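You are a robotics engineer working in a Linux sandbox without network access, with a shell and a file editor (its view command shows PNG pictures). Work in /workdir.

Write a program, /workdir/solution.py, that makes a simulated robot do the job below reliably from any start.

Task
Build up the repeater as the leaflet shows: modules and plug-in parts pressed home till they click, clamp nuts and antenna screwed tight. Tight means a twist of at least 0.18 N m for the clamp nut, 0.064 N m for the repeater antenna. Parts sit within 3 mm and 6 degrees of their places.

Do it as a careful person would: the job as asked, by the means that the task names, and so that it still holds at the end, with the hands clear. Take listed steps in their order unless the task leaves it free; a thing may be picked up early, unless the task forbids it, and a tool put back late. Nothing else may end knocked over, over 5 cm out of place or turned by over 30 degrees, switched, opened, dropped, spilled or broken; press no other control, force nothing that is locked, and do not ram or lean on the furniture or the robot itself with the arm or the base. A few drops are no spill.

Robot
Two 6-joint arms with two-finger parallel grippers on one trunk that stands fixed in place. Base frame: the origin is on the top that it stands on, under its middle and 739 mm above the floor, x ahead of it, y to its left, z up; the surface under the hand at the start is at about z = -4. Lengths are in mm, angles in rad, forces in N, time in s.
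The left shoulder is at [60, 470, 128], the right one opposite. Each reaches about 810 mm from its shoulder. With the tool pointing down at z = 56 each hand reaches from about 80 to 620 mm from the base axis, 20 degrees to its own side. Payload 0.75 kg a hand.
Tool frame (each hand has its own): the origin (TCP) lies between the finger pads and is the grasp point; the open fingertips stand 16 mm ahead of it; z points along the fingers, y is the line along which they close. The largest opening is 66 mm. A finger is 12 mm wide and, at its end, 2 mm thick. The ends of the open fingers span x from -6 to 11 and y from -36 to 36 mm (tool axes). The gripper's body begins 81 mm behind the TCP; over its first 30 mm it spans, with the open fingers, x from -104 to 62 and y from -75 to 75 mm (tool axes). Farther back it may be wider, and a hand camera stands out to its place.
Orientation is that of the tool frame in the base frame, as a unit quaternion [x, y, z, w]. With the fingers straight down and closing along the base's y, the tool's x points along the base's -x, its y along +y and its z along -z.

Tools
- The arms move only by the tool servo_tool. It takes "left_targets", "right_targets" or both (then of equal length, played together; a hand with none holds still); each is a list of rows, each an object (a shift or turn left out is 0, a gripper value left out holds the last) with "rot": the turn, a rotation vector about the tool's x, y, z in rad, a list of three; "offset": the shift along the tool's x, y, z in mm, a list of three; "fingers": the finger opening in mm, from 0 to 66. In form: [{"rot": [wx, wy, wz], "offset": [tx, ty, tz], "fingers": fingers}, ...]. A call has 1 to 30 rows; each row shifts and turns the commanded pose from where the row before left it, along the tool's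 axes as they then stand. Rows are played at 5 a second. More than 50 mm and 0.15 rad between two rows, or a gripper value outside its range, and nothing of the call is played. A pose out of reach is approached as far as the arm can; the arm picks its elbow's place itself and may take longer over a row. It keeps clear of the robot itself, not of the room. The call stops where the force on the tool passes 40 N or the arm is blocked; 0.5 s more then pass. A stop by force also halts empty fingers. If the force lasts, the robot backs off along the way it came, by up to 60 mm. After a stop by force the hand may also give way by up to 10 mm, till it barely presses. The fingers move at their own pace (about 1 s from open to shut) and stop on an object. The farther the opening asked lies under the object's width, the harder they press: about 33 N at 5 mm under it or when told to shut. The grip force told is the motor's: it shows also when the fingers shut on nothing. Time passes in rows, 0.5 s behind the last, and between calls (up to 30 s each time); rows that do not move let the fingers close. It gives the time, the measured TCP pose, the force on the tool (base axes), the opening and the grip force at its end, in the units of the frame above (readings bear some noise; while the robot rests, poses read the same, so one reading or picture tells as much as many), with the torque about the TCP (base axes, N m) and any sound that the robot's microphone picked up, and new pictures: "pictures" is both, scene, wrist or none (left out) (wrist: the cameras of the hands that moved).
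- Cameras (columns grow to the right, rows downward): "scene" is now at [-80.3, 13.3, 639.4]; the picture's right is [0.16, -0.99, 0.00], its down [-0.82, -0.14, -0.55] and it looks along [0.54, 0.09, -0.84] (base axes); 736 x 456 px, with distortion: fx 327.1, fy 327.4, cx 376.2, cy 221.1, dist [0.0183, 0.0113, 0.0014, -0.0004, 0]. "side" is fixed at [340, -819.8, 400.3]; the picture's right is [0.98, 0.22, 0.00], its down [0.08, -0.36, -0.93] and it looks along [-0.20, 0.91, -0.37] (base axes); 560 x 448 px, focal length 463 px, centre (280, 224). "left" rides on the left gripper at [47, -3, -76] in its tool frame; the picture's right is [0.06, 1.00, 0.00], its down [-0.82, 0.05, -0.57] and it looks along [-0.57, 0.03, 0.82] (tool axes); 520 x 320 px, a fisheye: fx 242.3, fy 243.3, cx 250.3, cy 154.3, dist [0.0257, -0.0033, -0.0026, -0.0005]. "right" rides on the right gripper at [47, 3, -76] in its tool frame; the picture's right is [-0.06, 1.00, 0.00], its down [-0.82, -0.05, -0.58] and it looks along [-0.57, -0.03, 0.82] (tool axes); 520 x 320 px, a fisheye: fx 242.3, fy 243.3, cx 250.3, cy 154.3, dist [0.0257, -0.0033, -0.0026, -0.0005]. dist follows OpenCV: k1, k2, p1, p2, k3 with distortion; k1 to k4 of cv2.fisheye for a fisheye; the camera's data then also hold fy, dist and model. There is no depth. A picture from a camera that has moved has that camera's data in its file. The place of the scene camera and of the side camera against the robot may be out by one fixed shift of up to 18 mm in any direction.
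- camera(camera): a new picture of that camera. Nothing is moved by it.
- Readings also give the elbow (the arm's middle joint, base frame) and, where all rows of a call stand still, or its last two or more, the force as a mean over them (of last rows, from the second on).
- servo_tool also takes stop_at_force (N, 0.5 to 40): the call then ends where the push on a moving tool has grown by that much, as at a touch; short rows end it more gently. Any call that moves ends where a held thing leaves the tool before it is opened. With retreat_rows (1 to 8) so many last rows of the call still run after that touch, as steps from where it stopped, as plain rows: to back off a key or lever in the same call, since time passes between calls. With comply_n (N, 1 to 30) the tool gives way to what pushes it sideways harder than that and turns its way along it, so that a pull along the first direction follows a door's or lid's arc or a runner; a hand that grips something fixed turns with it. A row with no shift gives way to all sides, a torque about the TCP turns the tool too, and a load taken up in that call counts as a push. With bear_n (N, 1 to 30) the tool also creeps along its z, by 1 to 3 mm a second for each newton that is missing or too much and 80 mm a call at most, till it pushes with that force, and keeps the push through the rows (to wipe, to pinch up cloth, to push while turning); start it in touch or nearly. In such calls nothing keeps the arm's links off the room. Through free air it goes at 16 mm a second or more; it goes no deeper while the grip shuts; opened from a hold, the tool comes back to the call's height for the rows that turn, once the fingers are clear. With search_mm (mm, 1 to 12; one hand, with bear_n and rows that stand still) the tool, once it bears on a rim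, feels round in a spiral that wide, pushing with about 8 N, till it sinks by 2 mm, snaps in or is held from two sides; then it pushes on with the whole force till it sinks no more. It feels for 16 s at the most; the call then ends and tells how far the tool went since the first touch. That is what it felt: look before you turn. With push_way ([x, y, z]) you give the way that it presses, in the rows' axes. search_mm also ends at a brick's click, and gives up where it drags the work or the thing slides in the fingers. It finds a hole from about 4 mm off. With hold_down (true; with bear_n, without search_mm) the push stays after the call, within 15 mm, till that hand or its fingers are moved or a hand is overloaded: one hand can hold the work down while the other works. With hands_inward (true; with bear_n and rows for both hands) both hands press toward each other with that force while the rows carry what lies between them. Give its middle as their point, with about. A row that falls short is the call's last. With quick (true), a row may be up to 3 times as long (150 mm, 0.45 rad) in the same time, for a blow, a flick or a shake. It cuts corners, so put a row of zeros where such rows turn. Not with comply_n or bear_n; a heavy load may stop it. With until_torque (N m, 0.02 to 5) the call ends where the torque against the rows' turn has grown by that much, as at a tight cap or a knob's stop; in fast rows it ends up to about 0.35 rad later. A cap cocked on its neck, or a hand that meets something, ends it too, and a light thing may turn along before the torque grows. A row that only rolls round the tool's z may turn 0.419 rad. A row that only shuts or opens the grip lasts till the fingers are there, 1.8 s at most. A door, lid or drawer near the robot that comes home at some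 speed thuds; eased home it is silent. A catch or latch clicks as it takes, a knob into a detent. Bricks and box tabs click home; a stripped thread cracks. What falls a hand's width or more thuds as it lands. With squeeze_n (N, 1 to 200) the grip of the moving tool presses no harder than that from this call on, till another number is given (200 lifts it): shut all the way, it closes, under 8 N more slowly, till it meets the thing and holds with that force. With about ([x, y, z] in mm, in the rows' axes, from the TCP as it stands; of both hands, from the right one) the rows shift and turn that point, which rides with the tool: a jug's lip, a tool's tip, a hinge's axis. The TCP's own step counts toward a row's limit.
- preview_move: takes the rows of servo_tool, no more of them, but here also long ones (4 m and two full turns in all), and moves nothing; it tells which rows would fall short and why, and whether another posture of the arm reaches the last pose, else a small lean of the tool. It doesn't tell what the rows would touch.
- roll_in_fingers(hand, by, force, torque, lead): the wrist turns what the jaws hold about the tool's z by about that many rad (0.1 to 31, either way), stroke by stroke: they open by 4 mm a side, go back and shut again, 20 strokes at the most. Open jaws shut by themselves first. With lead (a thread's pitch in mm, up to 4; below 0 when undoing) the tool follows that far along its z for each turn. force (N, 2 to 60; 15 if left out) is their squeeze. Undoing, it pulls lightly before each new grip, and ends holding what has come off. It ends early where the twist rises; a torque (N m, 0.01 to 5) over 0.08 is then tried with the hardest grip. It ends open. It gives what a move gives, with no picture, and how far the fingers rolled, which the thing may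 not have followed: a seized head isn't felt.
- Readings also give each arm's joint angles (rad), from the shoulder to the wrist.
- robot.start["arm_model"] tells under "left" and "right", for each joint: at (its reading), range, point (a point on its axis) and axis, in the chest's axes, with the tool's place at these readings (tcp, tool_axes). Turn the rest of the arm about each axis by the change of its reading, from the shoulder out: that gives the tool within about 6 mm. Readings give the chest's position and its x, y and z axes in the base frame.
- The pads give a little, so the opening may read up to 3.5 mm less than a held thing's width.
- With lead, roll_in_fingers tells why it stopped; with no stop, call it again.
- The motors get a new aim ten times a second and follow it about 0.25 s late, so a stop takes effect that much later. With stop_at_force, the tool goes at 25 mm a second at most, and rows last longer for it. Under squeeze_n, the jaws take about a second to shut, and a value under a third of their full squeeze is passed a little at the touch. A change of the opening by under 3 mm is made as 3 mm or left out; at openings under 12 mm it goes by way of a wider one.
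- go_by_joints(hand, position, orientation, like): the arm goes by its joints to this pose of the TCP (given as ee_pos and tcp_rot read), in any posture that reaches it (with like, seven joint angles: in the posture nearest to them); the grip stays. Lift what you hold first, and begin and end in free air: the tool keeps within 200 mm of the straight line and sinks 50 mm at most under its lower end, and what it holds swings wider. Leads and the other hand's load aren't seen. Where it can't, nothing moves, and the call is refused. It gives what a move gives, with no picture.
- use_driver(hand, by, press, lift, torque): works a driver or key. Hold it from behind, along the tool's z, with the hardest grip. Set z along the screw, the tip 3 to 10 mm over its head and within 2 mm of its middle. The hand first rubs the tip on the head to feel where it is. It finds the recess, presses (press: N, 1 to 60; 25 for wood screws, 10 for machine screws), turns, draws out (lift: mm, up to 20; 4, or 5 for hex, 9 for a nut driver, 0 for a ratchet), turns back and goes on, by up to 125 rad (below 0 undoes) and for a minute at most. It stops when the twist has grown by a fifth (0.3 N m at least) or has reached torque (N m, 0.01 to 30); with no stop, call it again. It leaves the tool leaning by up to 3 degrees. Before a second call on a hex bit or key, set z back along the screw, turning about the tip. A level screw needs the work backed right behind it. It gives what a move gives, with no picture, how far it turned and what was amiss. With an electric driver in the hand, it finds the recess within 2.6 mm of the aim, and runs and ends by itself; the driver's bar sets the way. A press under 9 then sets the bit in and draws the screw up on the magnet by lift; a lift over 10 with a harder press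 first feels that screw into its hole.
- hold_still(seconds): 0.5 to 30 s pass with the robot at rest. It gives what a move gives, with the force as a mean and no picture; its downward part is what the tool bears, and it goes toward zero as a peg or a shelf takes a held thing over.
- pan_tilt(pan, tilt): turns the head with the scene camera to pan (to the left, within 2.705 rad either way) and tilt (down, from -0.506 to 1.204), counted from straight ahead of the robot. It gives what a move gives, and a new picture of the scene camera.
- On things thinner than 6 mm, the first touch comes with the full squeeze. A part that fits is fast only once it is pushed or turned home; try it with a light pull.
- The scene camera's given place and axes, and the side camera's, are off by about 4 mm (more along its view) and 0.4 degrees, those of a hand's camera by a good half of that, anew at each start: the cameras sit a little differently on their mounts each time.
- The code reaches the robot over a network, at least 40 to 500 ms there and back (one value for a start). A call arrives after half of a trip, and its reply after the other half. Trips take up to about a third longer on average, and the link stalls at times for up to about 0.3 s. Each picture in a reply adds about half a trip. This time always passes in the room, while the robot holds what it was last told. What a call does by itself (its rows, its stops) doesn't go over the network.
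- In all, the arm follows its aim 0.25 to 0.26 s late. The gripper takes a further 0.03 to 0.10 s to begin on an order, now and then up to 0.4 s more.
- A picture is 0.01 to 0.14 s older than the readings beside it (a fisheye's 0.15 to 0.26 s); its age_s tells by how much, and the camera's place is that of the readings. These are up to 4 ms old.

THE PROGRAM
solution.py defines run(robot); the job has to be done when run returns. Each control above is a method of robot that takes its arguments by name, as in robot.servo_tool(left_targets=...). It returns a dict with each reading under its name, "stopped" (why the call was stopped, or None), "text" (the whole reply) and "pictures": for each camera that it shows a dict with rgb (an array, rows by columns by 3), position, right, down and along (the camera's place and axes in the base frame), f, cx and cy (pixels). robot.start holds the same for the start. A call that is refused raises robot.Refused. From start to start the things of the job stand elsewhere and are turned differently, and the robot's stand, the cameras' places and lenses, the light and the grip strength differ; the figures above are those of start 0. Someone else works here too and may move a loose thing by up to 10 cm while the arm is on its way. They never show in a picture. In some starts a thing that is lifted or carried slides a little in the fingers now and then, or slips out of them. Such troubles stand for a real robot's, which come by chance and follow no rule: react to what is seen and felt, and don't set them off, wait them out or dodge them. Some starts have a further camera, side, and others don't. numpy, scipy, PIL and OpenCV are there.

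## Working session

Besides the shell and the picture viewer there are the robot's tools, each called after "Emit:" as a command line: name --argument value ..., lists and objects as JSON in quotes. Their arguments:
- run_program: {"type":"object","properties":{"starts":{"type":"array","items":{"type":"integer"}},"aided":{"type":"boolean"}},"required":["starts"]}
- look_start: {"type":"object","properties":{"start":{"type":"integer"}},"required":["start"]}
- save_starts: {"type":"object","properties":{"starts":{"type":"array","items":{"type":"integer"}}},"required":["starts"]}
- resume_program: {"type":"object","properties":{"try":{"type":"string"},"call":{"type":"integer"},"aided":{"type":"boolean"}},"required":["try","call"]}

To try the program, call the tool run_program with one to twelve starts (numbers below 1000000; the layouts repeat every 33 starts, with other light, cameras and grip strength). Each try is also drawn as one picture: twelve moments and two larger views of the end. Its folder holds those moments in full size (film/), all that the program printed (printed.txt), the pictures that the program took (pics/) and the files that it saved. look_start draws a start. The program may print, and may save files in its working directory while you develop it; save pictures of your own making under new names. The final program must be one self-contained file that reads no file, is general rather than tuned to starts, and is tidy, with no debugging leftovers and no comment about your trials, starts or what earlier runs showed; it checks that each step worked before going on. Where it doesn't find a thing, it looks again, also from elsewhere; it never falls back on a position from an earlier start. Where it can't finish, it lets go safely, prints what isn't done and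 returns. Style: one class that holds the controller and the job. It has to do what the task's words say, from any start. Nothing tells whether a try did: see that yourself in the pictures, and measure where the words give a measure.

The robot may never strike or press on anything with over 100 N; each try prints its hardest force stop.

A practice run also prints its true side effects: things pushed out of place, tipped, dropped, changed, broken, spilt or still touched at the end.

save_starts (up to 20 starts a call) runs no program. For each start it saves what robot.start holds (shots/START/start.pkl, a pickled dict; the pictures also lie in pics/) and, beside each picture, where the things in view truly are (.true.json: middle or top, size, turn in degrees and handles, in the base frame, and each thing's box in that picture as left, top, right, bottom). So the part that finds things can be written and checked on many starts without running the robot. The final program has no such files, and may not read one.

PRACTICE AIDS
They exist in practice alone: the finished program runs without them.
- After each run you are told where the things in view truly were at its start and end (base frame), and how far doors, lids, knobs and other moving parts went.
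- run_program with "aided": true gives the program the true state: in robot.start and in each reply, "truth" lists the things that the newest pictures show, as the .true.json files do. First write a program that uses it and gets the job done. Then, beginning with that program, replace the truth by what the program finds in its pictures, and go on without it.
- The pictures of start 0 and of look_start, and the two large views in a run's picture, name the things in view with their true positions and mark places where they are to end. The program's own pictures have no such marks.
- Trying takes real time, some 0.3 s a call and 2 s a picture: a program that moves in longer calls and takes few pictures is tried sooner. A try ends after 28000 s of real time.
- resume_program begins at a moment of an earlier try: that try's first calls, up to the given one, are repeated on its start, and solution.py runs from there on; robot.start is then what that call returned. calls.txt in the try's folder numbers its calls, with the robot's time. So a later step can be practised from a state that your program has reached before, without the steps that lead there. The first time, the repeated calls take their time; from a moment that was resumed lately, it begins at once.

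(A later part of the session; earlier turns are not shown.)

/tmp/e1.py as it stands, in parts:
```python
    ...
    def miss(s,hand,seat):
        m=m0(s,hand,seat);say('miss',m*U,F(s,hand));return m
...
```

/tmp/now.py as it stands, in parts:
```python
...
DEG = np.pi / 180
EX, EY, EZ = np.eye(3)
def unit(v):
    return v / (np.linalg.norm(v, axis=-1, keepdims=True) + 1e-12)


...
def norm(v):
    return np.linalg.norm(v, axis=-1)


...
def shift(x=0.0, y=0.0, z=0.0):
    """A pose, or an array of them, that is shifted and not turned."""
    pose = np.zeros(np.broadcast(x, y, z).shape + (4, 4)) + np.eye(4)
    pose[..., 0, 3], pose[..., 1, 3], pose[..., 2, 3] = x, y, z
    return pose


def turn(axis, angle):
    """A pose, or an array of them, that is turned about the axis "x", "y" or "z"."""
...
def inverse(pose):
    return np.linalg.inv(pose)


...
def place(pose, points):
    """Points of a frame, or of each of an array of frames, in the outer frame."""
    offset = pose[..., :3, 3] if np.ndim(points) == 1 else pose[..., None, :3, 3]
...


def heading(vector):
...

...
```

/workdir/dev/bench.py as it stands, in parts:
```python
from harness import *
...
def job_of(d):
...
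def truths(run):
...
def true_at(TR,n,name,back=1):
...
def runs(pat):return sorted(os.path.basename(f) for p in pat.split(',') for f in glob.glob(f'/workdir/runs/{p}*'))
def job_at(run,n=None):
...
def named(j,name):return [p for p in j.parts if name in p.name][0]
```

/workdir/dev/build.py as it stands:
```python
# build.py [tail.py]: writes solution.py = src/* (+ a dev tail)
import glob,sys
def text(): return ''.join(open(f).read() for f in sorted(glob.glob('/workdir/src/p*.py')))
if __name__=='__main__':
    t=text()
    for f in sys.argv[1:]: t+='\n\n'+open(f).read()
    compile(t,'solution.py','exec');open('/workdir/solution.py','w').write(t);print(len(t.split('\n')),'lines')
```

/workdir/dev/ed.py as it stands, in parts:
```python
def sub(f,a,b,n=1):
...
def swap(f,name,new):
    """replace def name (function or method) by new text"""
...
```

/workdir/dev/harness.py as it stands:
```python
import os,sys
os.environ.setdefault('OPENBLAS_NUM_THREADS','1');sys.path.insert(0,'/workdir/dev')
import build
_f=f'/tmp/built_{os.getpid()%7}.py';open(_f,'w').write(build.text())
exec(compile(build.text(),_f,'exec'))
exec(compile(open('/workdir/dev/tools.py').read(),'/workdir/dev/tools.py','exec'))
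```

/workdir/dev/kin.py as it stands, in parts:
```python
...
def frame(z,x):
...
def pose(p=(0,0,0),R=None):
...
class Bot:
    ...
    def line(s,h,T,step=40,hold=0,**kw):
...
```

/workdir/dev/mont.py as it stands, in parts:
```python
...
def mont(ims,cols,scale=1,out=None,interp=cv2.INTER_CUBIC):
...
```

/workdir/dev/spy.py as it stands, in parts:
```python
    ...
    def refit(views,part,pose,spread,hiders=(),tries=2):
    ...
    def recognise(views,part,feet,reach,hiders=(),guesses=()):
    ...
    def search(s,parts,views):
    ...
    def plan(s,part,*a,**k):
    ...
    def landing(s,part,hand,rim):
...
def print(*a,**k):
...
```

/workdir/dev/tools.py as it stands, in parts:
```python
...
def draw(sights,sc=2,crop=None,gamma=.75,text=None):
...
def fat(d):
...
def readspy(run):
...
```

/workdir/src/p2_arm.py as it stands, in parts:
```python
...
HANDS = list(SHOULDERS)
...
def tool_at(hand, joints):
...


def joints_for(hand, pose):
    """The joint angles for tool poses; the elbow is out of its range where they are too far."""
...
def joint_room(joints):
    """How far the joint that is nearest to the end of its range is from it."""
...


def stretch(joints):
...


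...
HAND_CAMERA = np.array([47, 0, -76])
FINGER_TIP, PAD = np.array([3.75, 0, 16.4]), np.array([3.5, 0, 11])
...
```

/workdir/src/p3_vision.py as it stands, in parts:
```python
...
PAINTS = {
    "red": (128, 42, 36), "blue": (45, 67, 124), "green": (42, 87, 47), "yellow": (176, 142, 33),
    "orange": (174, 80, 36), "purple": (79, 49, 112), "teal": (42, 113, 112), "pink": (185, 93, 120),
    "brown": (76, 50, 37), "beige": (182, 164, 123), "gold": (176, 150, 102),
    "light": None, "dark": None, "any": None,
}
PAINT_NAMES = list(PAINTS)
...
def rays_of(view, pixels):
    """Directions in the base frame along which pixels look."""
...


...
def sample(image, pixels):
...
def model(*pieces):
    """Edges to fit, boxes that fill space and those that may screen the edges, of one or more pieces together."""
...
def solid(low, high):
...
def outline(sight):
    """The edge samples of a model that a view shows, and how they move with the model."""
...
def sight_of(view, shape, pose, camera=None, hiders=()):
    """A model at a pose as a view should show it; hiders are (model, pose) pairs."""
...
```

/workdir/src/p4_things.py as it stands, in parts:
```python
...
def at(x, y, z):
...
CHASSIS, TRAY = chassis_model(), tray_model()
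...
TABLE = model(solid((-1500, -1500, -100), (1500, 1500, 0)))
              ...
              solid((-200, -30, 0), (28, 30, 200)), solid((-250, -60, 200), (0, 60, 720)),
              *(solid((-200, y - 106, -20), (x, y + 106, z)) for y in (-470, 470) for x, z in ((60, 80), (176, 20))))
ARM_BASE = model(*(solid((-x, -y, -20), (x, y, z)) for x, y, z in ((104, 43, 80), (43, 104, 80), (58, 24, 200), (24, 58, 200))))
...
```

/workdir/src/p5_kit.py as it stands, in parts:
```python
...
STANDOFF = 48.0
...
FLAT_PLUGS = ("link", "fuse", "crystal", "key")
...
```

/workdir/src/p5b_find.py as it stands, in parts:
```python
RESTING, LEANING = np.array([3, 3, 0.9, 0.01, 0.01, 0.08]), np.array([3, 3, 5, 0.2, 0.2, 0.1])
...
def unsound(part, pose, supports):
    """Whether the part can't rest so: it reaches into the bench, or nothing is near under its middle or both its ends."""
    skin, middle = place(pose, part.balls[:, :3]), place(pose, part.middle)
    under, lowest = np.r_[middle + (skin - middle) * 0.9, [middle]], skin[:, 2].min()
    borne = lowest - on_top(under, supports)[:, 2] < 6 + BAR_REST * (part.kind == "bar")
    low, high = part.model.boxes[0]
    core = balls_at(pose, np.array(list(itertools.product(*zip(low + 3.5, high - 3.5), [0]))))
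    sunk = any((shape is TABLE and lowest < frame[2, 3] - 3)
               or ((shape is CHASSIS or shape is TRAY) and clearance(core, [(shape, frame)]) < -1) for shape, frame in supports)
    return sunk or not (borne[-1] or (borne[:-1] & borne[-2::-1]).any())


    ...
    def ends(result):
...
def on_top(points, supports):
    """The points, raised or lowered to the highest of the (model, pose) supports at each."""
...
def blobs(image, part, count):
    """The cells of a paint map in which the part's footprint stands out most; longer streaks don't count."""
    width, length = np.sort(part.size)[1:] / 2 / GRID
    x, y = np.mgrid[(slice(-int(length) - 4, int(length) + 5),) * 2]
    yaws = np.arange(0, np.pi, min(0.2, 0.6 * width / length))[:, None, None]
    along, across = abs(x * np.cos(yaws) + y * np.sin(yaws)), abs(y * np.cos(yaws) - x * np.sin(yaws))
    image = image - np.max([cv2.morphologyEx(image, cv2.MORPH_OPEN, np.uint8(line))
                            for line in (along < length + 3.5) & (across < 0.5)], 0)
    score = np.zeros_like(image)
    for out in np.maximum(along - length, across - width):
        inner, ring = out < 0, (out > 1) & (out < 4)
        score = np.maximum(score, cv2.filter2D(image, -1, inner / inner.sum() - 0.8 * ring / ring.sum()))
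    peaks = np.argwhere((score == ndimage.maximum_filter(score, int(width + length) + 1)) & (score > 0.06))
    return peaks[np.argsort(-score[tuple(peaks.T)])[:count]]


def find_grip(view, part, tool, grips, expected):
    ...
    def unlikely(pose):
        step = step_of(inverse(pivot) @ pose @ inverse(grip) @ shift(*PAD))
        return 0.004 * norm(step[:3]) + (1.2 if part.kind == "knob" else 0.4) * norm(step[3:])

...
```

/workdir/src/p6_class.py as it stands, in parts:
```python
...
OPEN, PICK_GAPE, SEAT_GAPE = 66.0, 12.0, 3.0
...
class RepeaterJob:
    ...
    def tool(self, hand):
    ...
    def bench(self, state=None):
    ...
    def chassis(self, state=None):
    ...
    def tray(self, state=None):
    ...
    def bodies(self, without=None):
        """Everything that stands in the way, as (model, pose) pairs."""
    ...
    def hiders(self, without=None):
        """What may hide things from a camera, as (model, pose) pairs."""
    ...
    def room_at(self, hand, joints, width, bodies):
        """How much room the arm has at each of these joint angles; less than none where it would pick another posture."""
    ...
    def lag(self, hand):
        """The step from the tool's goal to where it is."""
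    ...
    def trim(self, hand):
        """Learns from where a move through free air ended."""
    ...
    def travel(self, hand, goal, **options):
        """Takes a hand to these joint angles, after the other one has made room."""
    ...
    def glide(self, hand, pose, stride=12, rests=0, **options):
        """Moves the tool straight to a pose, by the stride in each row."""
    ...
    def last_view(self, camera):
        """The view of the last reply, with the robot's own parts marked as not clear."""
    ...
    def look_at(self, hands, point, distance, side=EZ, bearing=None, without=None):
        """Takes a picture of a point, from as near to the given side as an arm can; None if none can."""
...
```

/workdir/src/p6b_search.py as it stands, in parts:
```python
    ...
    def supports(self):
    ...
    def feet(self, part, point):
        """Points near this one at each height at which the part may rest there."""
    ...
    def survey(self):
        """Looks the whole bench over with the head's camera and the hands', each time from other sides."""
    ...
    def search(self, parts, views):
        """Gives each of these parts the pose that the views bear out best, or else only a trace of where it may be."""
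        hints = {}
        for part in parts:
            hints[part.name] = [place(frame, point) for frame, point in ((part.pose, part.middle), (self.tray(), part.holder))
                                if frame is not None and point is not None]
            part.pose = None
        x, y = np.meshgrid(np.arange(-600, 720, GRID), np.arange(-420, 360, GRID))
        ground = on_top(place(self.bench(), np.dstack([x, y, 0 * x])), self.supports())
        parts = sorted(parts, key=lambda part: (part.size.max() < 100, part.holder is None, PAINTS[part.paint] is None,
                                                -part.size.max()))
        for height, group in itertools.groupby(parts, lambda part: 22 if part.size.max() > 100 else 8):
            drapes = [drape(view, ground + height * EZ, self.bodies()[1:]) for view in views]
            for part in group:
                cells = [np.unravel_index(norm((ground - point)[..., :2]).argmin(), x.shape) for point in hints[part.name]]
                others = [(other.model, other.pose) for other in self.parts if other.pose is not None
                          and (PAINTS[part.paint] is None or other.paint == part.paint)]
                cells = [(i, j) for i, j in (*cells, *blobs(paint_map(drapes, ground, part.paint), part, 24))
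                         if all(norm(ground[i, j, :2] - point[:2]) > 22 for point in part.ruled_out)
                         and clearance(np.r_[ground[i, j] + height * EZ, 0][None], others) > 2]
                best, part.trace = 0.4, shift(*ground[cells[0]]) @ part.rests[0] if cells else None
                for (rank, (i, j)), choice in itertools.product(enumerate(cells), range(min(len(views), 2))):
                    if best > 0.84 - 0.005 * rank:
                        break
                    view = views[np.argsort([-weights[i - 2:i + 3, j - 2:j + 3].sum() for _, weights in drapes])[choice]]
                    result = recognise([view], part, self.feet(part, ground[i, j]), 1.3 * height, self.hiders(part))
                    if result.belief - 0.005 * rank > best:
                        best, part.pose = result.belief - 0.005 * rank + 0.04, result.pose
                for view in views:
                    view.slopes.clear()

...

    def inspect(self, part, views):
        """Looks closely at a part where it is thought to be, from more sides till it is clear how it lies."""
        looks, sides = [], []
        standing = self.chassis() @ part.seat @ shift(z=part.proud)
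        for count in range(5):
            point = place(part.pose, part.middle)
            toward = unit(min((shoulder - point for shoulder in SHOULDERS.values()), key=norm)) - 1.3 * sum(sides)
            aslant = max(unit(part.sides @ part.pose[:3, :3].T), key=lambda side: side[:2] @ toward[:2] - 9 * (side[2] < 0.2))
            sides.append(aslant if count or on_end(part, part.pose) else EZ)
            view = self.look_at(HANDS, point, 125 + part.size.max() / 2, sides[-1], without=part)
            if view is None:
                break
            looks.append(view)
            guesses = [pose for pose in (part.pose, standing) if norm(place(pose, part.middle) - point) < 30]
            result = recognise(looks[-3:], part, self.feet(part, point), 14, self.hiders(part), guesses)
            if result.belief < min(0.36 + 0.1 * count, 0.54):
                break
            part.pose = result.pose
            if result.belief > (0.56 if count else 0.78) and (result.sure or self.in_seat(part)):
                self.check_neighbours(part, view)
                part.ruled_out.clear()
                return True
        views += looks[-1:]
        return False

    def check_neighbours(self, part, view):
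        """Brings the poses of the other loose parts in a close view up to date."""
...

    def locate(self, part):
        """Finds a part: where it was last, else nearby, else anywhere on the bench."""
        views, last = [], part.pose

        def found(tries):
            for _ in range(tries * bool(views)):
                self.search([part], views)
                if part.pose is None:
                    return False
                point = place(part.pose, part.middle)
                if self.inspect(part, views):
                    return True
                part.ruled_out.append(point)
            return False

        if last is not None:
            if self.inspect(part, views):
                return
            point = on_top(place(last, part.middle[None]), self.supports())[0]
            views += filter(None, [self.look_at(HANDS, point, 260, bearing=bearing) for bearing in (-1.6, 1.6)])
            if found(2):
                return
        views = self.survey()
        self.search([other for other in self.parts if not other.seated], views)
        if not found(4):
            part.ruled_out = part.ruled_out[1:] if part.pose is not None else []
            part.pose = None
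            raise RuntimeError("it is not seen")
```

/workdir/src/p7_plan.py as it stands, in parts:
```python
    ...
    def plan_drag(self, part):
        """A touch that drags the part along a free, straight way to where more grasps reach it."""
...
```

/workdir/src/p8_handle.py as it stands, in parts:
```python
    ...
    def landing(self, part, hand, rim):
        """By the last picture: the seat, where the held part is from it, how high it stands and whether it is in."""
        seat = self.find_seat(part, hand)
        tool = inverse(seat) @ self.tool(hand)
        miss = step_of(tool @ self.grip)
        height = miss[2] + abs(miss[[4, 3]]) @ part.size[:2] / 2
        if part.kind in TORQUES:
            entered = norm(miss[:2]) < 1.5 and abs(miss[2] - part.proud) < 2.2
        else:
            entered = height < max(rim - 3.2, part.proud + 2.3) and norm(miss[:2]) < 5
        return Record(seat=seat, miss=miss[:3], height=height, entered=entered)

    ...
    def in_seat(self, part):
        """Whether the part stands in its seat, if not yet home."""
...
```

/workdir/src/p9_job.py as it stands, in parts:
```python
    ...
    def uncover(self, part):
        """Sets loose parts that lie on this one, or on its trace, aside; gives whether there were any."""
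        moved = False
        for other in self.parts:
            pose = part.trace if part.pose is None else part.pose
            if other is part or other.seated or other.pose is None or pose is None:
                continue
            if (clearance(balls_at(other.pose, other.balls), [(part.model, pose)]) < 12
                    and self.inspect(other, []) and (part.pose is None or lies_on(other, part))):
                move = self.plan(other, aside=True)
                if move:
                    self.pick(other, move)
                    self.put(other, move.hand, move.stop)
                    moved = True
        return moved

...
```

View /workdir/v/a.png

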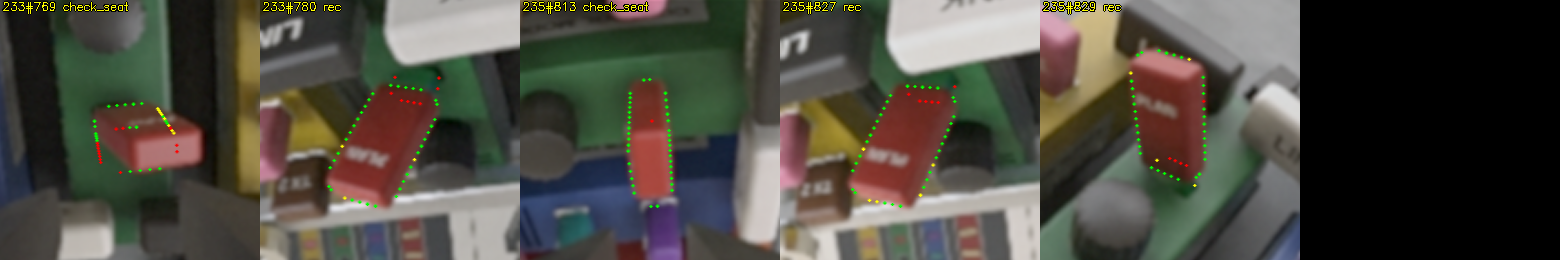

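```bash
cd /workdir/dev && cat > t50.py <<'E'
from bench import *
for run in runs(sys.argv[1]):
    out=[]
    for tag,n,d in readspy(run):
        if tag=='rec' and re.search('black|knob|antenna',d['name']):
            j=job_of(d);p=named(j,d['name']);v=fat(d['view']);line=outline(sight_of(v,p.model,d['out'],hiders=j.hiders(p)))
            own=line.paints==PAINT_NAMES.index('dark')
            if own.sum()<5:continue
            inset=np.clip(2.5*norm(line.flow[own,:1,:3]),1.5,4)*line.normals[own]
            a,b=sample(v.rgb,line.pixels[own]+np.array([-inset,inset])).mean(-1)
            px=np.argwhere(v.clear[::6,::6])[:,::-1]*6;px=px[rays_of(v,px)[:,2]<-.5];g=np.median(v.rgb[px[:,1],px[:,0]].mean(-1))
            r=refit([v],p,d['out'],RESTING*.3,j.hiders(p),0)
            if r.share>.45:out.append(f'{p.kind[0]}{n}:{r.share*100:.0f}/{np.median(a)/g*100:.0f}/{np.mean(a<.8*b)*100:.0f}')
    print(run,*out[:16])
E
python t50.py 028
```

```text
028_start231 l424:86/35/93 k666:89/41/98 a711:97/14/100 a713:83/14/94 a753:93/16/100
028_start233 l451:75/43/42 l452:88/36/92 k701:80/22/78 k722:71/19/78 k729:72/40/70 a805:96/12/100 a807:82/13/89
028_start235 l474:66/29/16 l476:78/24/73 k761:80/41/88 a848:95/15/100 a850:86/16/92
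028_start244 l499:82/43/73 k690:74/41/82 k694:72/32/86 a745:94/13/100 a747:83/13/95
028_start245 l488:86/25/22 k703:93/29/100 a755:95/13/100 a757:89/11/97
028_start246 l405:83/45/93 k614:81/36/95 a655:96/11/100 a657:87/15/84
028_start247 l615:86/46/64 k818:46/41/70 k820:76/33/100 k823:57/23/50 a863:97/13/100 a865:85/16/95
028_start248 l462:57/18/70 l493:52/22/38 l503:51/26/62 l504:46/24/34 l510:74/12/100 l551:51/18/50 l595:60/13/70 l596:73/14/68 l643:53/18/50 l645:46/32/8 l647:54/18/67 l668:48/10/82 l669:57/27/75
028_start256 l458:85/33/80 k693:83/38/72 a747:64/22/81 a749:61/14/90 a751:58/14/90 a752:56/16/81 a754:61/16/83 a755:55/16/83 a756:54/14/79 a757:54/14/90 a758:51/19/72 a760:58/13/92 a761:65/17/88 a763:63/21/75 a765:61/15/85 a767:65/13/88
```

```bash
cd /workdir && cp -r src src_bak_ctx9 && cd dev && python - <<'E'
from ed import *
# plates
sub('p5','''              *(solid((-200, y - 106, -20), (x, y + 106, z)) for y in (-470, 470) for x, z in ((60, 80), (176, 20))))''',
'''              *(solid((-200, y - 106, -20), (60, y + 106, 80)) for y in (-470, 470)))''')
# streaks
sub('p5b','''    image = image - np.max([cv2.morphologyEx(image, cv2.MORPH_OPEN, np.uint8(line))
                            for line in (along < length + 3.5) & (across < 0.5)], 0)
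''','''    if part.kind != "module":
        image = image - np.max([cv2.morphologyEx(image, cv2.MORPH_OPEN, np.uint8(line))
                                for line in (along < length + 3.5) & (across < 0.5)], 0)
''')
sub('p5b','''stands out most; longer streaks don't count."""''','''stands out most; thin, longer streaks don't count."""''')
sub('p5b','''    sunk = any((shape is TABLE and lowest < frame[2, 3] - 3)
''','''    on_pins = part.kind in FLAT_PLUGS and pose[2, 2] > 0.8
    sunk = any((shape is TABLE and lowest < frame[2, 3] + (9 if on_pins else -3))
''')
sub('p5b','''"""Whether the part can't rest so: it reaches into the bench, or nothing is near under its middle or both its ends."""''',
'''"""Whether the part can't rest so: sunk in the bench, on its pins on the table, or with nothing near under it."""''')
sub('p5b','''        return 0.004 * norm(step[:3]) + (1.2''','''        return (0.015 if part.kind == "bar" else 0.004) * norm(step[:3]) + (1.2''')
sub('p6b','''    def inspect(self, part, views):
        """Looks closely at a part where it is thought to be, from more sides till it is clear how it lies."""''',
'''    def inspect(self, part, views):
        """Looks closely at a part, from more sides till it is clear how it lies; gives the belief in that, if any."""''')
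sub('p6b','''                self.check_neighbours(part, view)
                part.ruled_out.clear()
                return True
        views += looks[-1:]
        return False
''','''                self.check_neighbours(part, view)
                return result.belief
        views += looks[-1:]
        return 0.0
''')
swap('p6b','locate','''
    def locate(self, part):
        """Finds a part: where it was last, else nearby, else anywhere on the bench.

        Much on the bench is grey, so a weak find of a grey part counts only if there is no better one.
        """
        views, last, finds = [], part.pose, [(0.0, None)]

        def confirmed():
            point, belief = place(part.pose, part.middle), self.inspect(part, views)
            if belief and (belief > 0.68 or PAINTS[part.paint] or self.in_seat(part)):
                part.ruled_out.clear()
                return True
            part.ruled_out.append(point)
            finds.append((belief, part.pose))
            return False

        def found(tries):
            for _ in range(tries * bool(views)):
                self.search([part], views)
                if part.pose is None or confirmed():
                    return part.pose is not None
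            return False

        if last is not None:
            if confirmed():
                return
            if not finds[-1][0]:
                part.ruled_out.pop()
            point = on_top(place(last, part.middle[None]), self.supports())[0]
            views += filter(None, [self.look_at(HANDS, point, 260, bearing=bearing) for bearing in (-1.6, 1.6)])
            if found(2):
                return
        views = self.survey()
        if found(2):
            return
        part.pose = last
        self.search([other for other in self.parts if not other.seated], views)
        if not found(3):
            part.ruled_out = part.ruled_out[2:] if part.pose is not None else []
            _, part.pose = max(finds, key=lambda find: find[0])
            if part.pose is None:
                raise RuntimeError("it is not seen")
''')
sub('p6b','''        hints = {}
        for part in parts:
            hints[part.name] = [place(frame, point) for frame, point in ((part.pose, part.middle), (self.tray(), part.holder))
                                if frame is not None and point is not None]
            part.pose = None
''','''        lasts = {part.name: [] if part.pose is None else [part.pose] for part in parts}
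        for part in parts:
            part.pose = None
''')
sub('p6b','''                cells = [np.unravel_index(norm((ground - point)[..., :2]).argmin(), x.shape) for point in hints[part.name]]
''','''                hints = [place(pose, part.middle) for pose in lasts[part.name]]
                hints += [] if part.holder is None else [place(self.tray(), part.holder)]
                hints = [np.unravel_index(norm((ground - point)[..., :2]).argmin(), x.shape) for point in hints]
''')
sub('p6b','''for i, j in (*cells, *blobs(''','''for i, j in (*hints, *blobs(''')
sub('p6b','''                    result = recognise([view], part, self.feet(part, ground[i, j]), 1.3 * height, self.hiders(part))
                    if result.belief - 0.005 * rank > best:
                        best, part.pose = result.belief - 0.005 * rank + 0.04, result.pose
''','''                    result = recognise([view], part, self.feet(part, ground[i, j]), 1.3 * height, self.hiders(part),
                                       lasts[part.name] if (i, j) in hints[:1] else ())
                    merit = result.belief - 0.005 * rank + 0.2 * ((i, j) in hints and result.belief > 0.55)
                    if merit > best:
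                        best, part.pose = merit + 0.04, result.pose
''')
# uncover
sub('p9','''            if other is part or other.seated or other.pose is None or pose is None:
                continue
''','''            if other is part or other.seated or other.pose is None or pose is None:
                continue
            if part.pose is None and np.median(other.size) < 0.7 * np.median(part.size):
                continue
''')
sub('p8','''entered = norm(miss[:2]) < 1.5 and abs(miss[2] - part.proud) < 2.2''','''entered = norm(miss[:2]) < 2.6 and -3 < miss[2] - part.proud < 1.8''')
E
cat > t51.py <<'E'
# t51.py RUN name a b : replay logged searches for one part, others as in the first one
from bench import *
import harness
c0=recognise;tried=[]
def rec(views,part,*a):
    r=c0(views,part,*a);tried.append(r);return r
harness.recognise=rec
run,name,a,b=sys.argv[1:5];TR=truths(run);d0=None;seen=set()
for tag,n,d in readspy(run):
    if tag=='search' and int(a)<=n<=int(b) and any(name in x for x in d['name']) and n not in seen:
        seen.add(n);d0=d0 or d;j=job_of(d0);j.state=d['state'];j.pads=job_at(run,n).pads;p=named(j,name);p.pose=None;tried.clear();t=time.time();j.search([p],[fat(v) for v in d['views']])
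        c=np.array(true_at(TR,n,p.name,99)[-1]['centre'])
        print(n,f'{time.time()-t:.0f}s',' '.join(f'{r.belief*100:.0f}'+'*'*(r.pose is p.pose)+(f'@{norm(place(r.pose,p.middle)-c):.0f}' if norm(place(r.pose,p.middle)-c)<60 else '') for r in tried),flush=True)
E
python t51.py 028_start247 "power" 30 150; python t51.py 028_start248 "black link" 463 630
```

```text
33 1s 22 10
50 2s 6 15 14@39 65*@45
51 5s 6 15 62* 25@35 21@46 1@38
71 4s 5 8 15@40 67*@7 6 0 8 14
72 4s 5 8 6 0 6 0 6 0 9 12@41
147 3s 17 15 2 6 15 26@46
148 6s 2 6 37 17 0@48 15
476 6s 39 28 10 6 42 35 22 11 25 32 28 20 74@3 79*@4 26 28 28 26
492 9s 23 40 50 35 24 21 51 27 24 30 58@8 75*@3 29 25 6 11 52 13 25 28 18 20 34 14 27 33 14 13 23 18
506 14s 15 14 43 47 17 0 26 28 21 43 14 18 46 25 29 0 32 22 0 0 29 26 28 34 35 0 61* 28 23 19 20 0 18 25 17 10 10 0 16 39 19 22 29 44 12 4
510 7s 15 14 43 48 17 0 27 28 18 43 16 19 46 25 83*
531 3s 31 39 56 19 53 35 84*@3
534 3s 31 39 56 19 45 53 84*@3
535 3s 31 39 56 19 45 53 84*@3
550 6s 16 26 19 4 35 46 21 23 77*@3 73@3 28 34 24 29 25 31 29 27 29 30 21 41
553 7s 16 25 18 4 35 47 21 24 77*@2 73@3 23 27 30 34 24 25 29 28 30 25 29 29
571 10s 34 31 23 29 45@7 72*@4 28 43 24 20 31 34 23 29 23 31 25 47 17 15 15 20 20 26 24 34 12 12 33 63 11 11 32@12 57@5
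574 9s 23 29 45@7 72*@4 28 43 24 20 31 34 23 29 25 47 17 15 15 20 24 34 12 12 33 63 11 11 32@12 57@5 20 19 25 13
575 11s 23 13 36 31 22 29 30 30 45@7 72*@4 23 44 28 21 17 15 24 47 35 16 28 28 24 34 19 15 25 23 11 11 20 19 24 14
594 9s 23 15 59 36 27 28 24 37 23 15 26 38 76*@3 76@4 53 34 29 16 57 12 33 22 36 21 27 25 27 23 23 21
603 8s 27 36 43* 17 25 34 30 40 41 41 29 31 33 32 25 17 21 24 2 12 3 30 1
607 11s 27 8 36 0 15 0 17 0 25 0 30 0 34 0 41 0 29 0 31 0 33 0 30 30 32 0 25 0 17 0 21 0 17 29 24 0 1 3 26 18 12 0 3 0
622 6s 64 28 13 11 33 46 23 26 24 35 73@5 77*@3 41 28 26 38 35 31 2 17 38 32
624 7s 13 11 30 35 31 33 1 0 33 46 23 26 24 35 73@5 77*@3 41 28 26 38 35 31 2 17 38 32Traceback (most recent call last):
  File "<stdin>", line 3, in <module>
  File "/workdir/dev/ed.py", line 3, in sub
    t=open(f).read();assert t.count(a)>=1,('missing',a[:60]);assert n==0 or t.count(a)==n,(t.count(a),a[:60]);open(f,'w').write(t.replace(a,b))
                            ^^^^^^^^^^^^^
AssertionError: ('missing', '              *(solid((-200, y - 106, -20), (x, y + 106, z))')
```

```bash
cd /workdir/dev && cat >> ed.py <<'E'
import glob as _g
def S(a,b,n=1):
    fs=[f for f in sorted(_g.glob('/workdir/src/p*.py')) if a in open(f).read()]
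    if len(fs)!=1 and not(fs and n==0):return print('FAILED',len(fs),a[:70])
    for f in fs:
        try:sub(f[9:],a,b,n)
        except AssertionError as e:print('FAILED',e)
def W(name,new):
    fs=[f for f in _g.glob('/workdir/src/p*.py') if f'def {name}(' in open(f).read()]
    if len(fs)!=1:return print('FAILED',name)
    swap(fs[0][9:],name,new)
E
python - <<'E'
from ed import *
S('''(x, y + 106, z)) for y in (-470, 470) for x, z in ((60, 80), (176, 20))))''','''(60, y + 106, 80)) for y in (-470, 470)))''')
S('''    image = image - np.max([cv2.morphologyEx(image, cv2.MORPH_OPEN, np.uint8(line))
                            for line''','''    if part.kind != "module":
        image = image - np.max([cv2.morphologyEx(image, cv2.MORPH_OPEN, np.uint8(line))
                                for line''')
S('''stands out most; longer streaks''','''stands out most; thin, longer streaks''')
S('''    sunk = any((shape is TABLE and lowest < frame[2, 3] - 3)
''','''    on_pins = part.kind in FLAT_PLUGS and pose[2, 2] > 0.8
    sunk = any((shape is TABLE and lowest < frame[2, 3] + (9 if on_pins else -3))
''')
S('''it reaches into the bench, or nothing is near under its middle or both its ends.''','''sunk in the bench, on its pins on the table, or with nothing near under it.''')
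S('''        return 0.004 * norm(step[:3]) + (1.2''','''        return (0.015 if part.kind == "bar" else 0.004) * norm(step[:3]) + (1.2''')
S('''Looks closely at a part where it is thought to be, from more sides till it is clear how it lies.''','''Looks closely at a part, from more sides till it is clear how it lies; gives the belief in that, if any.''')
S('''                part.ruled_out.clear()
                return True
        views += looks[-1:]
        return False
''','''                return result.belief
        views += looks[-1:]
        return 0.0
''')
W('locate','''
    def locate(self, part):
        """Finds a part: where it was last, else nearby, else anywhere on the bench.

        Much on the bench is grey, so a weak find of a grey part counts only if there is no better one.
        """
        views, last, finds = [], part.pose, [(0.0, None)]

        def confirmed():
            point, belief = place(part.pose, part.middle), self.inspect(part, views)
            if belief and (belief > 0.68 or PAINTS[part.paint] or self.in_seat(part)):
                part.ruled_out.clear()
                return True
            part.ruled_out.append(point)
            finds.append((belief, part.pose))
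            return False

        def found(tries):
            for _ in range(tries * bool(views)):
                self.search([part], views)
                if part.pose is None or confirmed():
                    return part.pose is not None
            return False

        if last is not None:
            if confirmed():
                return
            if not finds[-1][0]:
                part.ruled_out.pop()
            point = on_top(place(last, part.middle[None]), self.supports())[0]
            views += filter(None, [self.look_at(HANDS, point, 260, bearing=bearing) for bearing in (-1.6, 1.6)])
            if found(2):
                return
        views = self.survey()
        if found(2):
            return
        self.search([other for other in self.parts if not other.seated], views)
        if not found(3):
            part.ruled_out = part.ruled_out[2:] if part.pose is not None else []
            _, part.pose = max(finds, key=lambda find: find[0])
            if part.pose is None:
                raise RuntimeError("it is not seen")
''')
S('''        hints = {}
        for part in parts:
            hints[part.name] = [place(frame, point) for frame, point in ((part.pose, part.middle), (self.tray(), part.holder))
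                                if frame is not None and point is not None]
''','''        lasts = {part.name: [] if part.pose is None else [part.pose] for part in parts}
        for part in parts:
''')
S('''                cells = [np.unravel_index(norm((ground - point)[..., :2]).argmin(), x.shape) for point in hints[part.name]]
''','''                hints = [place(pose, part.middle) for pose in lasts[part.name]]
                hints += [] if part.holder is None else [place(self.tray(), part.holder)]
                hints = [np.unravel_index(norm((ground - point)[..., :2]).argmin(), x.shape) for point in hints]
''')
S('''for i, j in (*cells, *blobs(''','''for i, j in (*hints, *blobs(''')
S(''' 1.3 * height, self.hiders(part))
                    if result.belief - 0.005 * rank > best:
                        best, part.pose = result.belief - 0.005 * rank + 0.04, result.pose
''',''' 1.3 * height, self.hiders(part),
                                       lasts[part.name] if (i, j) in hints[:1] else ())
                    merit = result.belief - 0.005 * rank + 0.2 * ((i, j) in hints and result.belief > 0.55)
                    if merit > best:
                        best, part.pose = merit + 0.04, result.pose
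''')
S('''other.pose is None or pose is None:
                continue
''','''other.pose is None or pose is None:
                continue
            if part.pose is None and np.median(other.size) < 0.7 * np.median(part.size):
                continue
''')
S('''entered = norm(miss[:2]) < 1.5 and abs(miss[2] - part.proud) < 2.2''','''entered = norm(miss[:2]) < 2.6 and -3 < miss[2] - part.proud < 1.8''')
E
python t51.py 028_start247 "power" 30 150; python t51.py 028_start248 "black link" 463 600 | sed -E 's/ [0-3]?[0-9] / . /g;s/ [0-3]?[0-9] / . /g;s/ \. /./g'
```

```text
33 1s 22 10
50 3s 6 15 1@38 26@42 5 0 1 6 12 9 5 12
51 4s 6 15 62* 25@35 5 0 11@38 2@50 1 6 12 9 5 12
71 4s 6 0 6 0 6 0 5 8 15@40 67*@7 14@44 2@56 13 0 6 0
72 5s 6 0 6 0 6 0 5 8 9 12@41 10 14@44 12 0 6 0
147 3s 8@52 16 2 6 15 26@46
148 4s 2 6 37 17 11 15 6 6
476 2s.. 74@3 79*@4.. 42 35
492 7s.40 75*@3 76@3 50.............52.... 20
506 13s.. 43 47.....43.. 46.............61*.............. 44...4
510 6s.. 43 48.....43.. 46.83*
531 1s 84*@3
534 1s 84*@3
535 1s 84*@3
550 6s...... 77*@2 78@3.46.........30
553 6s...... 77*@3 77@3.47.........25
571 7s 66@3 74*@3.....43.........47.......34
574 8s 66@3 74*@3...43.......47.........63.11
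575 10s 66@3 73*@4.........44.....47.........23
594 6s 75*@3 77@4.. 59.............57 12
```

```bash
cd /workdir/dev && cat > t52.py <<'E'
# t52.py RUN name n0 n : search picture: views with tried fits + paint map
from bench import *
import harness
c0=recognise;b0=blobs;tried=[];maps=[]
def rec(views,part,feet,*a):
    r=c0(views,part,feet,*a);r.view=views[0];tried.append(r);print(f'{r.belief:.2f} {r.share:.2f}',place(inverse(j.bench()),np.array(feet)).round().astype(int).tolist());return r
def bl(im,*a):maps.append(im);return b0(im,*a)
harness.recognise=rec;harness.blobs=bl
run,name,a,b=sys.argv[1:5];E=[e for e in readspy(run) if e[0]=='search']
j=job_of([d for _,n,d in E if n==int(a)][0]);d=[d for _,n,d in E if n==int(b)][0];j.state=d['state'];p=named(j,name);p.pose=None;V=[fat(v) for v in d['views']];j.search([p],V)
ims=[draw([sight_of(v,p.model,r.pose) for r in tried[:5] if r.view is v] or [sight_of(v,CHASSIS,j.chassis())],1) for v in V if len(V)<5 or any(r.view is v for r in tried[:5])]
mont([cv2.resize(i,(520,320)) for i in ims+[np.uint8(np.clip(maps[0][::-1],0,1)*255)]],3,1,'/workdir/v/a.png')
E
python t52.py 028_start247 power 33 33; cp ../v/a.png ../v/b.png; python t52.py 028_start247 power 33 50 | head -5; python mont.py ../v/a.png 1 1 ../v/b.png ../v/a.png
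```

```text
0.22 0.30 [[-228, 160, 0]]
0.10 0.13 [[-272, 8, 0]]
0.06 0.14 [[176, -228, 0]]
0.15 0.23 [[176, -228, 0]]
0.01 0.04 [[-256, 156, 0]]
0.26 0.34 [[-256, 156, 0]]
0.05 0.18 [[316, -420, 0]]
```

View /workdir/v/a.png

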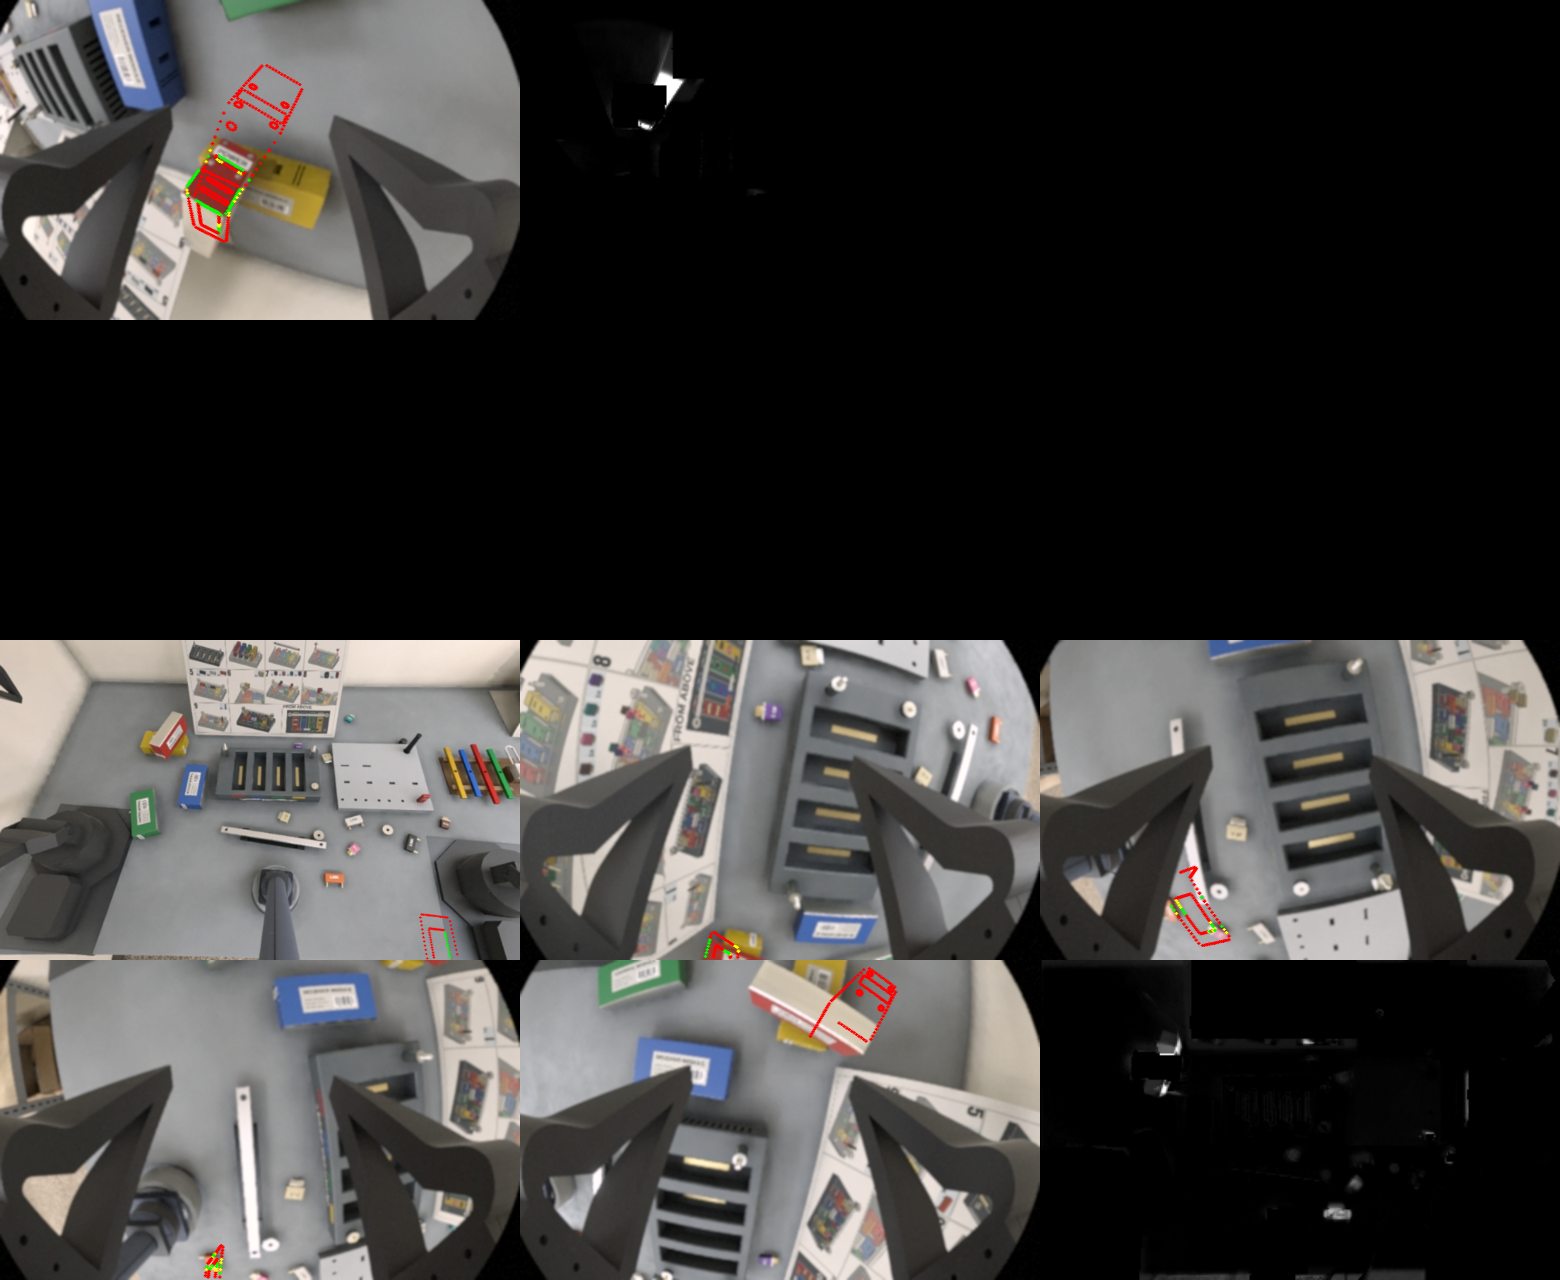

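```bash
cd /workdir/dev && python - <<'E'
from ed import *
W('supports','''
    def supports(self, part):
        """The wide things that the part may rest on, as (model, pose) pairs."""
        return [(TABLE, self.bench()), *self.hiders()[:2], *self.pads] + [
            (other.model, other.pose) for other in self.parts[:4] if other.pose is not None and other is not part]
''')
S('levels = on_top(around, self.supports())','levels = on_top(around, self.supports(part))')
S('np.dstack([x, y, 0 * x])), self.supports())','np.dstack([x, y, 0 * x])), self.supports(parts[0]))')
S('self.supports())[0]','self.supports(part))[0]',0)
S('''        self.travel(hand, joints_for(hand, part.pose @ move.grasp @ shift(z=-STANDOFF)), fingers=OPEN, pictures="wrist")
        view = self.last_view(hand)
        view.leniency = 0.4
        result = refit([view], part, part.pose, RESTING * 1.5, self.hiders(part))
        if result.found[0] < 0.5 * result.sought[0] - 3:
            raise RuntimeError("it is not where it was")
        if result.share > 0.5 and result.sought[0] > 10:
            part.pose = result.pose
''','''        self.approach(part, hand, part.pose @ move.grasp @ shift(z=-STANDOFF), OPEN)
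''')
S('''    def pick(self, part, move):''','''    def approach(self, part, hand, pose, opening):
        """Takes the tool to a pose near the part, and finds the part anew from there."""
        self.travel(hand, joints_for(hand, pose), fingers=opening, pictures="wrist")
        view = self.last_view(hand)
        view.leniency = 0.4
        result = refit([view], part, part.pose, RESTING * 1.5, self.hiders(part))
        if result.found[0] < 0.5 * result.sought[0] - 3:
            raise RuntimeError("it is not where it was")
        if result.share > 0.5 and result.sought[0] > 10:
            part.pose = result.pose

    def pick(self, part, move):''')
W('drag','''
    def drag(self, part):
        """Drags a part that can't be gripped into the open, with the fingertips on its top."""
        touch, planned = self.plan_drag(part), part.pose
        hand, push = touch.hand, 15 if part.size.max() > 100 else 6
        self.approach(part, hand, shift(z=30) @ touch.pose, touch.width)
        start = shift(*place(part.pose, part.middle)[:2] - place(planned, part.middle)[:2]) @ touch.pose
        self.glide(hand, shift(z=12) @ start, 4)
        self.trim(hand)
        self.glide(hand, shift(z=3) @ start, 3)
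        self.glide(hand, start, 2, 3, push=push)
        self.glide(hand, shift(*touch.way) @ start, 4, 2, push=push)
        if self.lag(hand)[2] > -4:
            part.pose = shift(*(touch.way + self.lag(hand)[:3])[:2]) @ part.pose
        self.glide(hand, shift(*touch.way + 30 * EZ) @ start, 8)
''')
W('plan_touch','''
    def plan_touch(self, part, pose, point, way=0 * EX, width=0.0):
        """A hand and a tool pose that put the fingertips, a width apart, on a point of the part's top, and can go on by a way."""
        yaw, lean = (a.ravel() * DEG for a in np.meshgrid(range(0, 360, 15), range(-60, 61, 6)))
        edge = np.clip(lean / 0.3, -1, 1) * (4.85 if way.any() else 0)
        poses = shift(*point) @ shift(z=(4.85 - abs(edge)) * abs(np.sin(lean))) @ turn("z", heading(pose[:2, 0]) + yaw)
        poses = poses @ turn("y", np.pi + lean) @ shift(edge) @ shift(*-FINGER_TIP)
        others, costs = self.bodies(part), []
        for hand in HANDS:
            joints = joints_for(hand, np.array([poses, shift(*way) @ poses, shift(z=30) @ poses, shift(*way + 30 * EZ) @ poses]))
            slack = np.where(abs(joints - joints[0]).max((0, 2)) < 1, joint_room(joints).min(0), -1)
            room = np.minimum(self.room_at(hand, joints[0], width, others + [(part.model, shift(z=-3) @ pose)]),
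                              self.room_at(hand, joints[1], width, others))
            cost = (3 * abs(lean) + 6 * np.maximum(0.3 - slack, 0) + np.maximum(2.5 - room, 0) + 0.6 * (hand != self.busy)
                    + 0.1 * abs(joints[0] - self.joints(hand)).sum(1) + 12 * stretch(joints[:2]).max(0))
            costs.append(np.where((slack > 0) & (room > 0), cost, np.inf))
        side, best = np.unravel_index(np.argmin(costs), (len(HANDS), len(poses)))
        return Record(hand=HANDS[side], pose=poses[best], way=way, width=width) if np.isfinite(costs[side][best]) else None
''')
S('''        longest = part.pose[:3, part.size.argmax()] * part.size.max()
''','''        body, longest = part.model.boxes[0], part.pose[:3, part.size.argmax()] * part.size.max()
        points = place(part.pose, part.middle if part.kind == "antenna" else body.mean(0)) + np.outer((0, -0.2, 0.2), longest)
        width = 5.0 * (min((body[1] - body[0])[abs(part.pose[2, :3]) < 0.8]) > 17)
''')
S('''            for point in on_top(place(part.pose, part.middle) + np.outer((0, -0.25, 0.25), longest), [(part.model, part.pose)]):
                touch = self.plan_touch(part, part.pose, point, way) if''','''            for point in on_top(points - 2 * unit(way), [(part.model, part.pose)]):
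                touch = self.plan_touch(part, part.pose, point, way, width) if''')
S('''self.tool(hand), 13, 26)''','''self.tool(hand), 13, 31)''')
S('''            if landing.entered or self.clicked:
''','''            # The tall key would tip over if it were let go before it clicks.
            if self.clicked or (landing.entered and (part.kind != "key" or landing.miss[2] < 2.5)):
''')
E
python - <<'E'
from bench import *
T=turn('y',np.pi+.4)@shift(4.85)@shift(*-FINGER_TIP);print(place(T,np.array([[-1.1,0,16.4],[8.6,0,16.4]])).round(1))
j=job_at('028_start235',593);p=named(j,'purple');d=j.plan_drag(p);print(d.hand,d.way,d.width,d.pose[2,:3])
j=job_at('028_start248',458);p=named(j,'black');print(place(p.pose,p.middle));t=time.time();m=j.plan(p);print(m and (m.hand,m.cost,(p.pose@m.grasp)[:3].round(2),m.stop is None),time.time()-t)
if m is None:
    d=j.plan_drag(p);print(d.hand,d.way,d.width,d.pose[2,:3])
def tr(h,q,**k):T=tool_at(h,q);print(h,q.round(2),(place(T,HAND_CAMERA)-place(p.pose,p.middle)).round());raise KeyError
j.travel=tr
for side in (EZ,at(1,0,1),at(0,1,1),at(-1,1,1),at(0,-1,1)):
    try:print(j.look_at(HANDS,place(p.pose,p.middle),147,side,without=p))
    except KeyError:pass
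E
python t51.py 028_start247 "power" 30 75
```

```text
[[ 0.   0.   0. ]
 [-8.9  0.   3.8]]
left [-11.17 119.48   0.  ] 5.0 [-0.41  0.   -0.91]
[ 154.77 -375.41   -0.59]
('right', np.float64(6.911245223610074), array([[  -0.39,   -0.91,   -0.16,  160.48],
       [  -0.84,    0.42,   -0.35, -362.97],
       [   0.38,   -0.  ,   -0.92,   13.13]]), False) 0.4609839916229248
right [ 0.75 -0.17  2.44  0.02  1.29  0.04] [  8.   7. 147.]
right [ 0.39 -0.19  2.35  0.16  1.37 -2.82] [130.   0. 135.]
right [ 1.15  0.21  2.24 -0.18  1.51 -0.16] [ 12.  68. 130.]
right [ 1.9  -0.16  2.34 -0.31  1.51  2.7 ] [-151.  126.  133.]
right [ 0.32 -0.28  2.41  0.17  1.43 -0.74] [ 45. -59. 172.]
33 1s 34
50 2s 75@4 87*@4
51 4s 79*@4 75@4 6 15
71 3s 0@13 68*@5 6 0 5 8 13 0 6 0
72 5s 6 0 6 0 6 0 10@44 0@9 5 8 12 0 6 0
```

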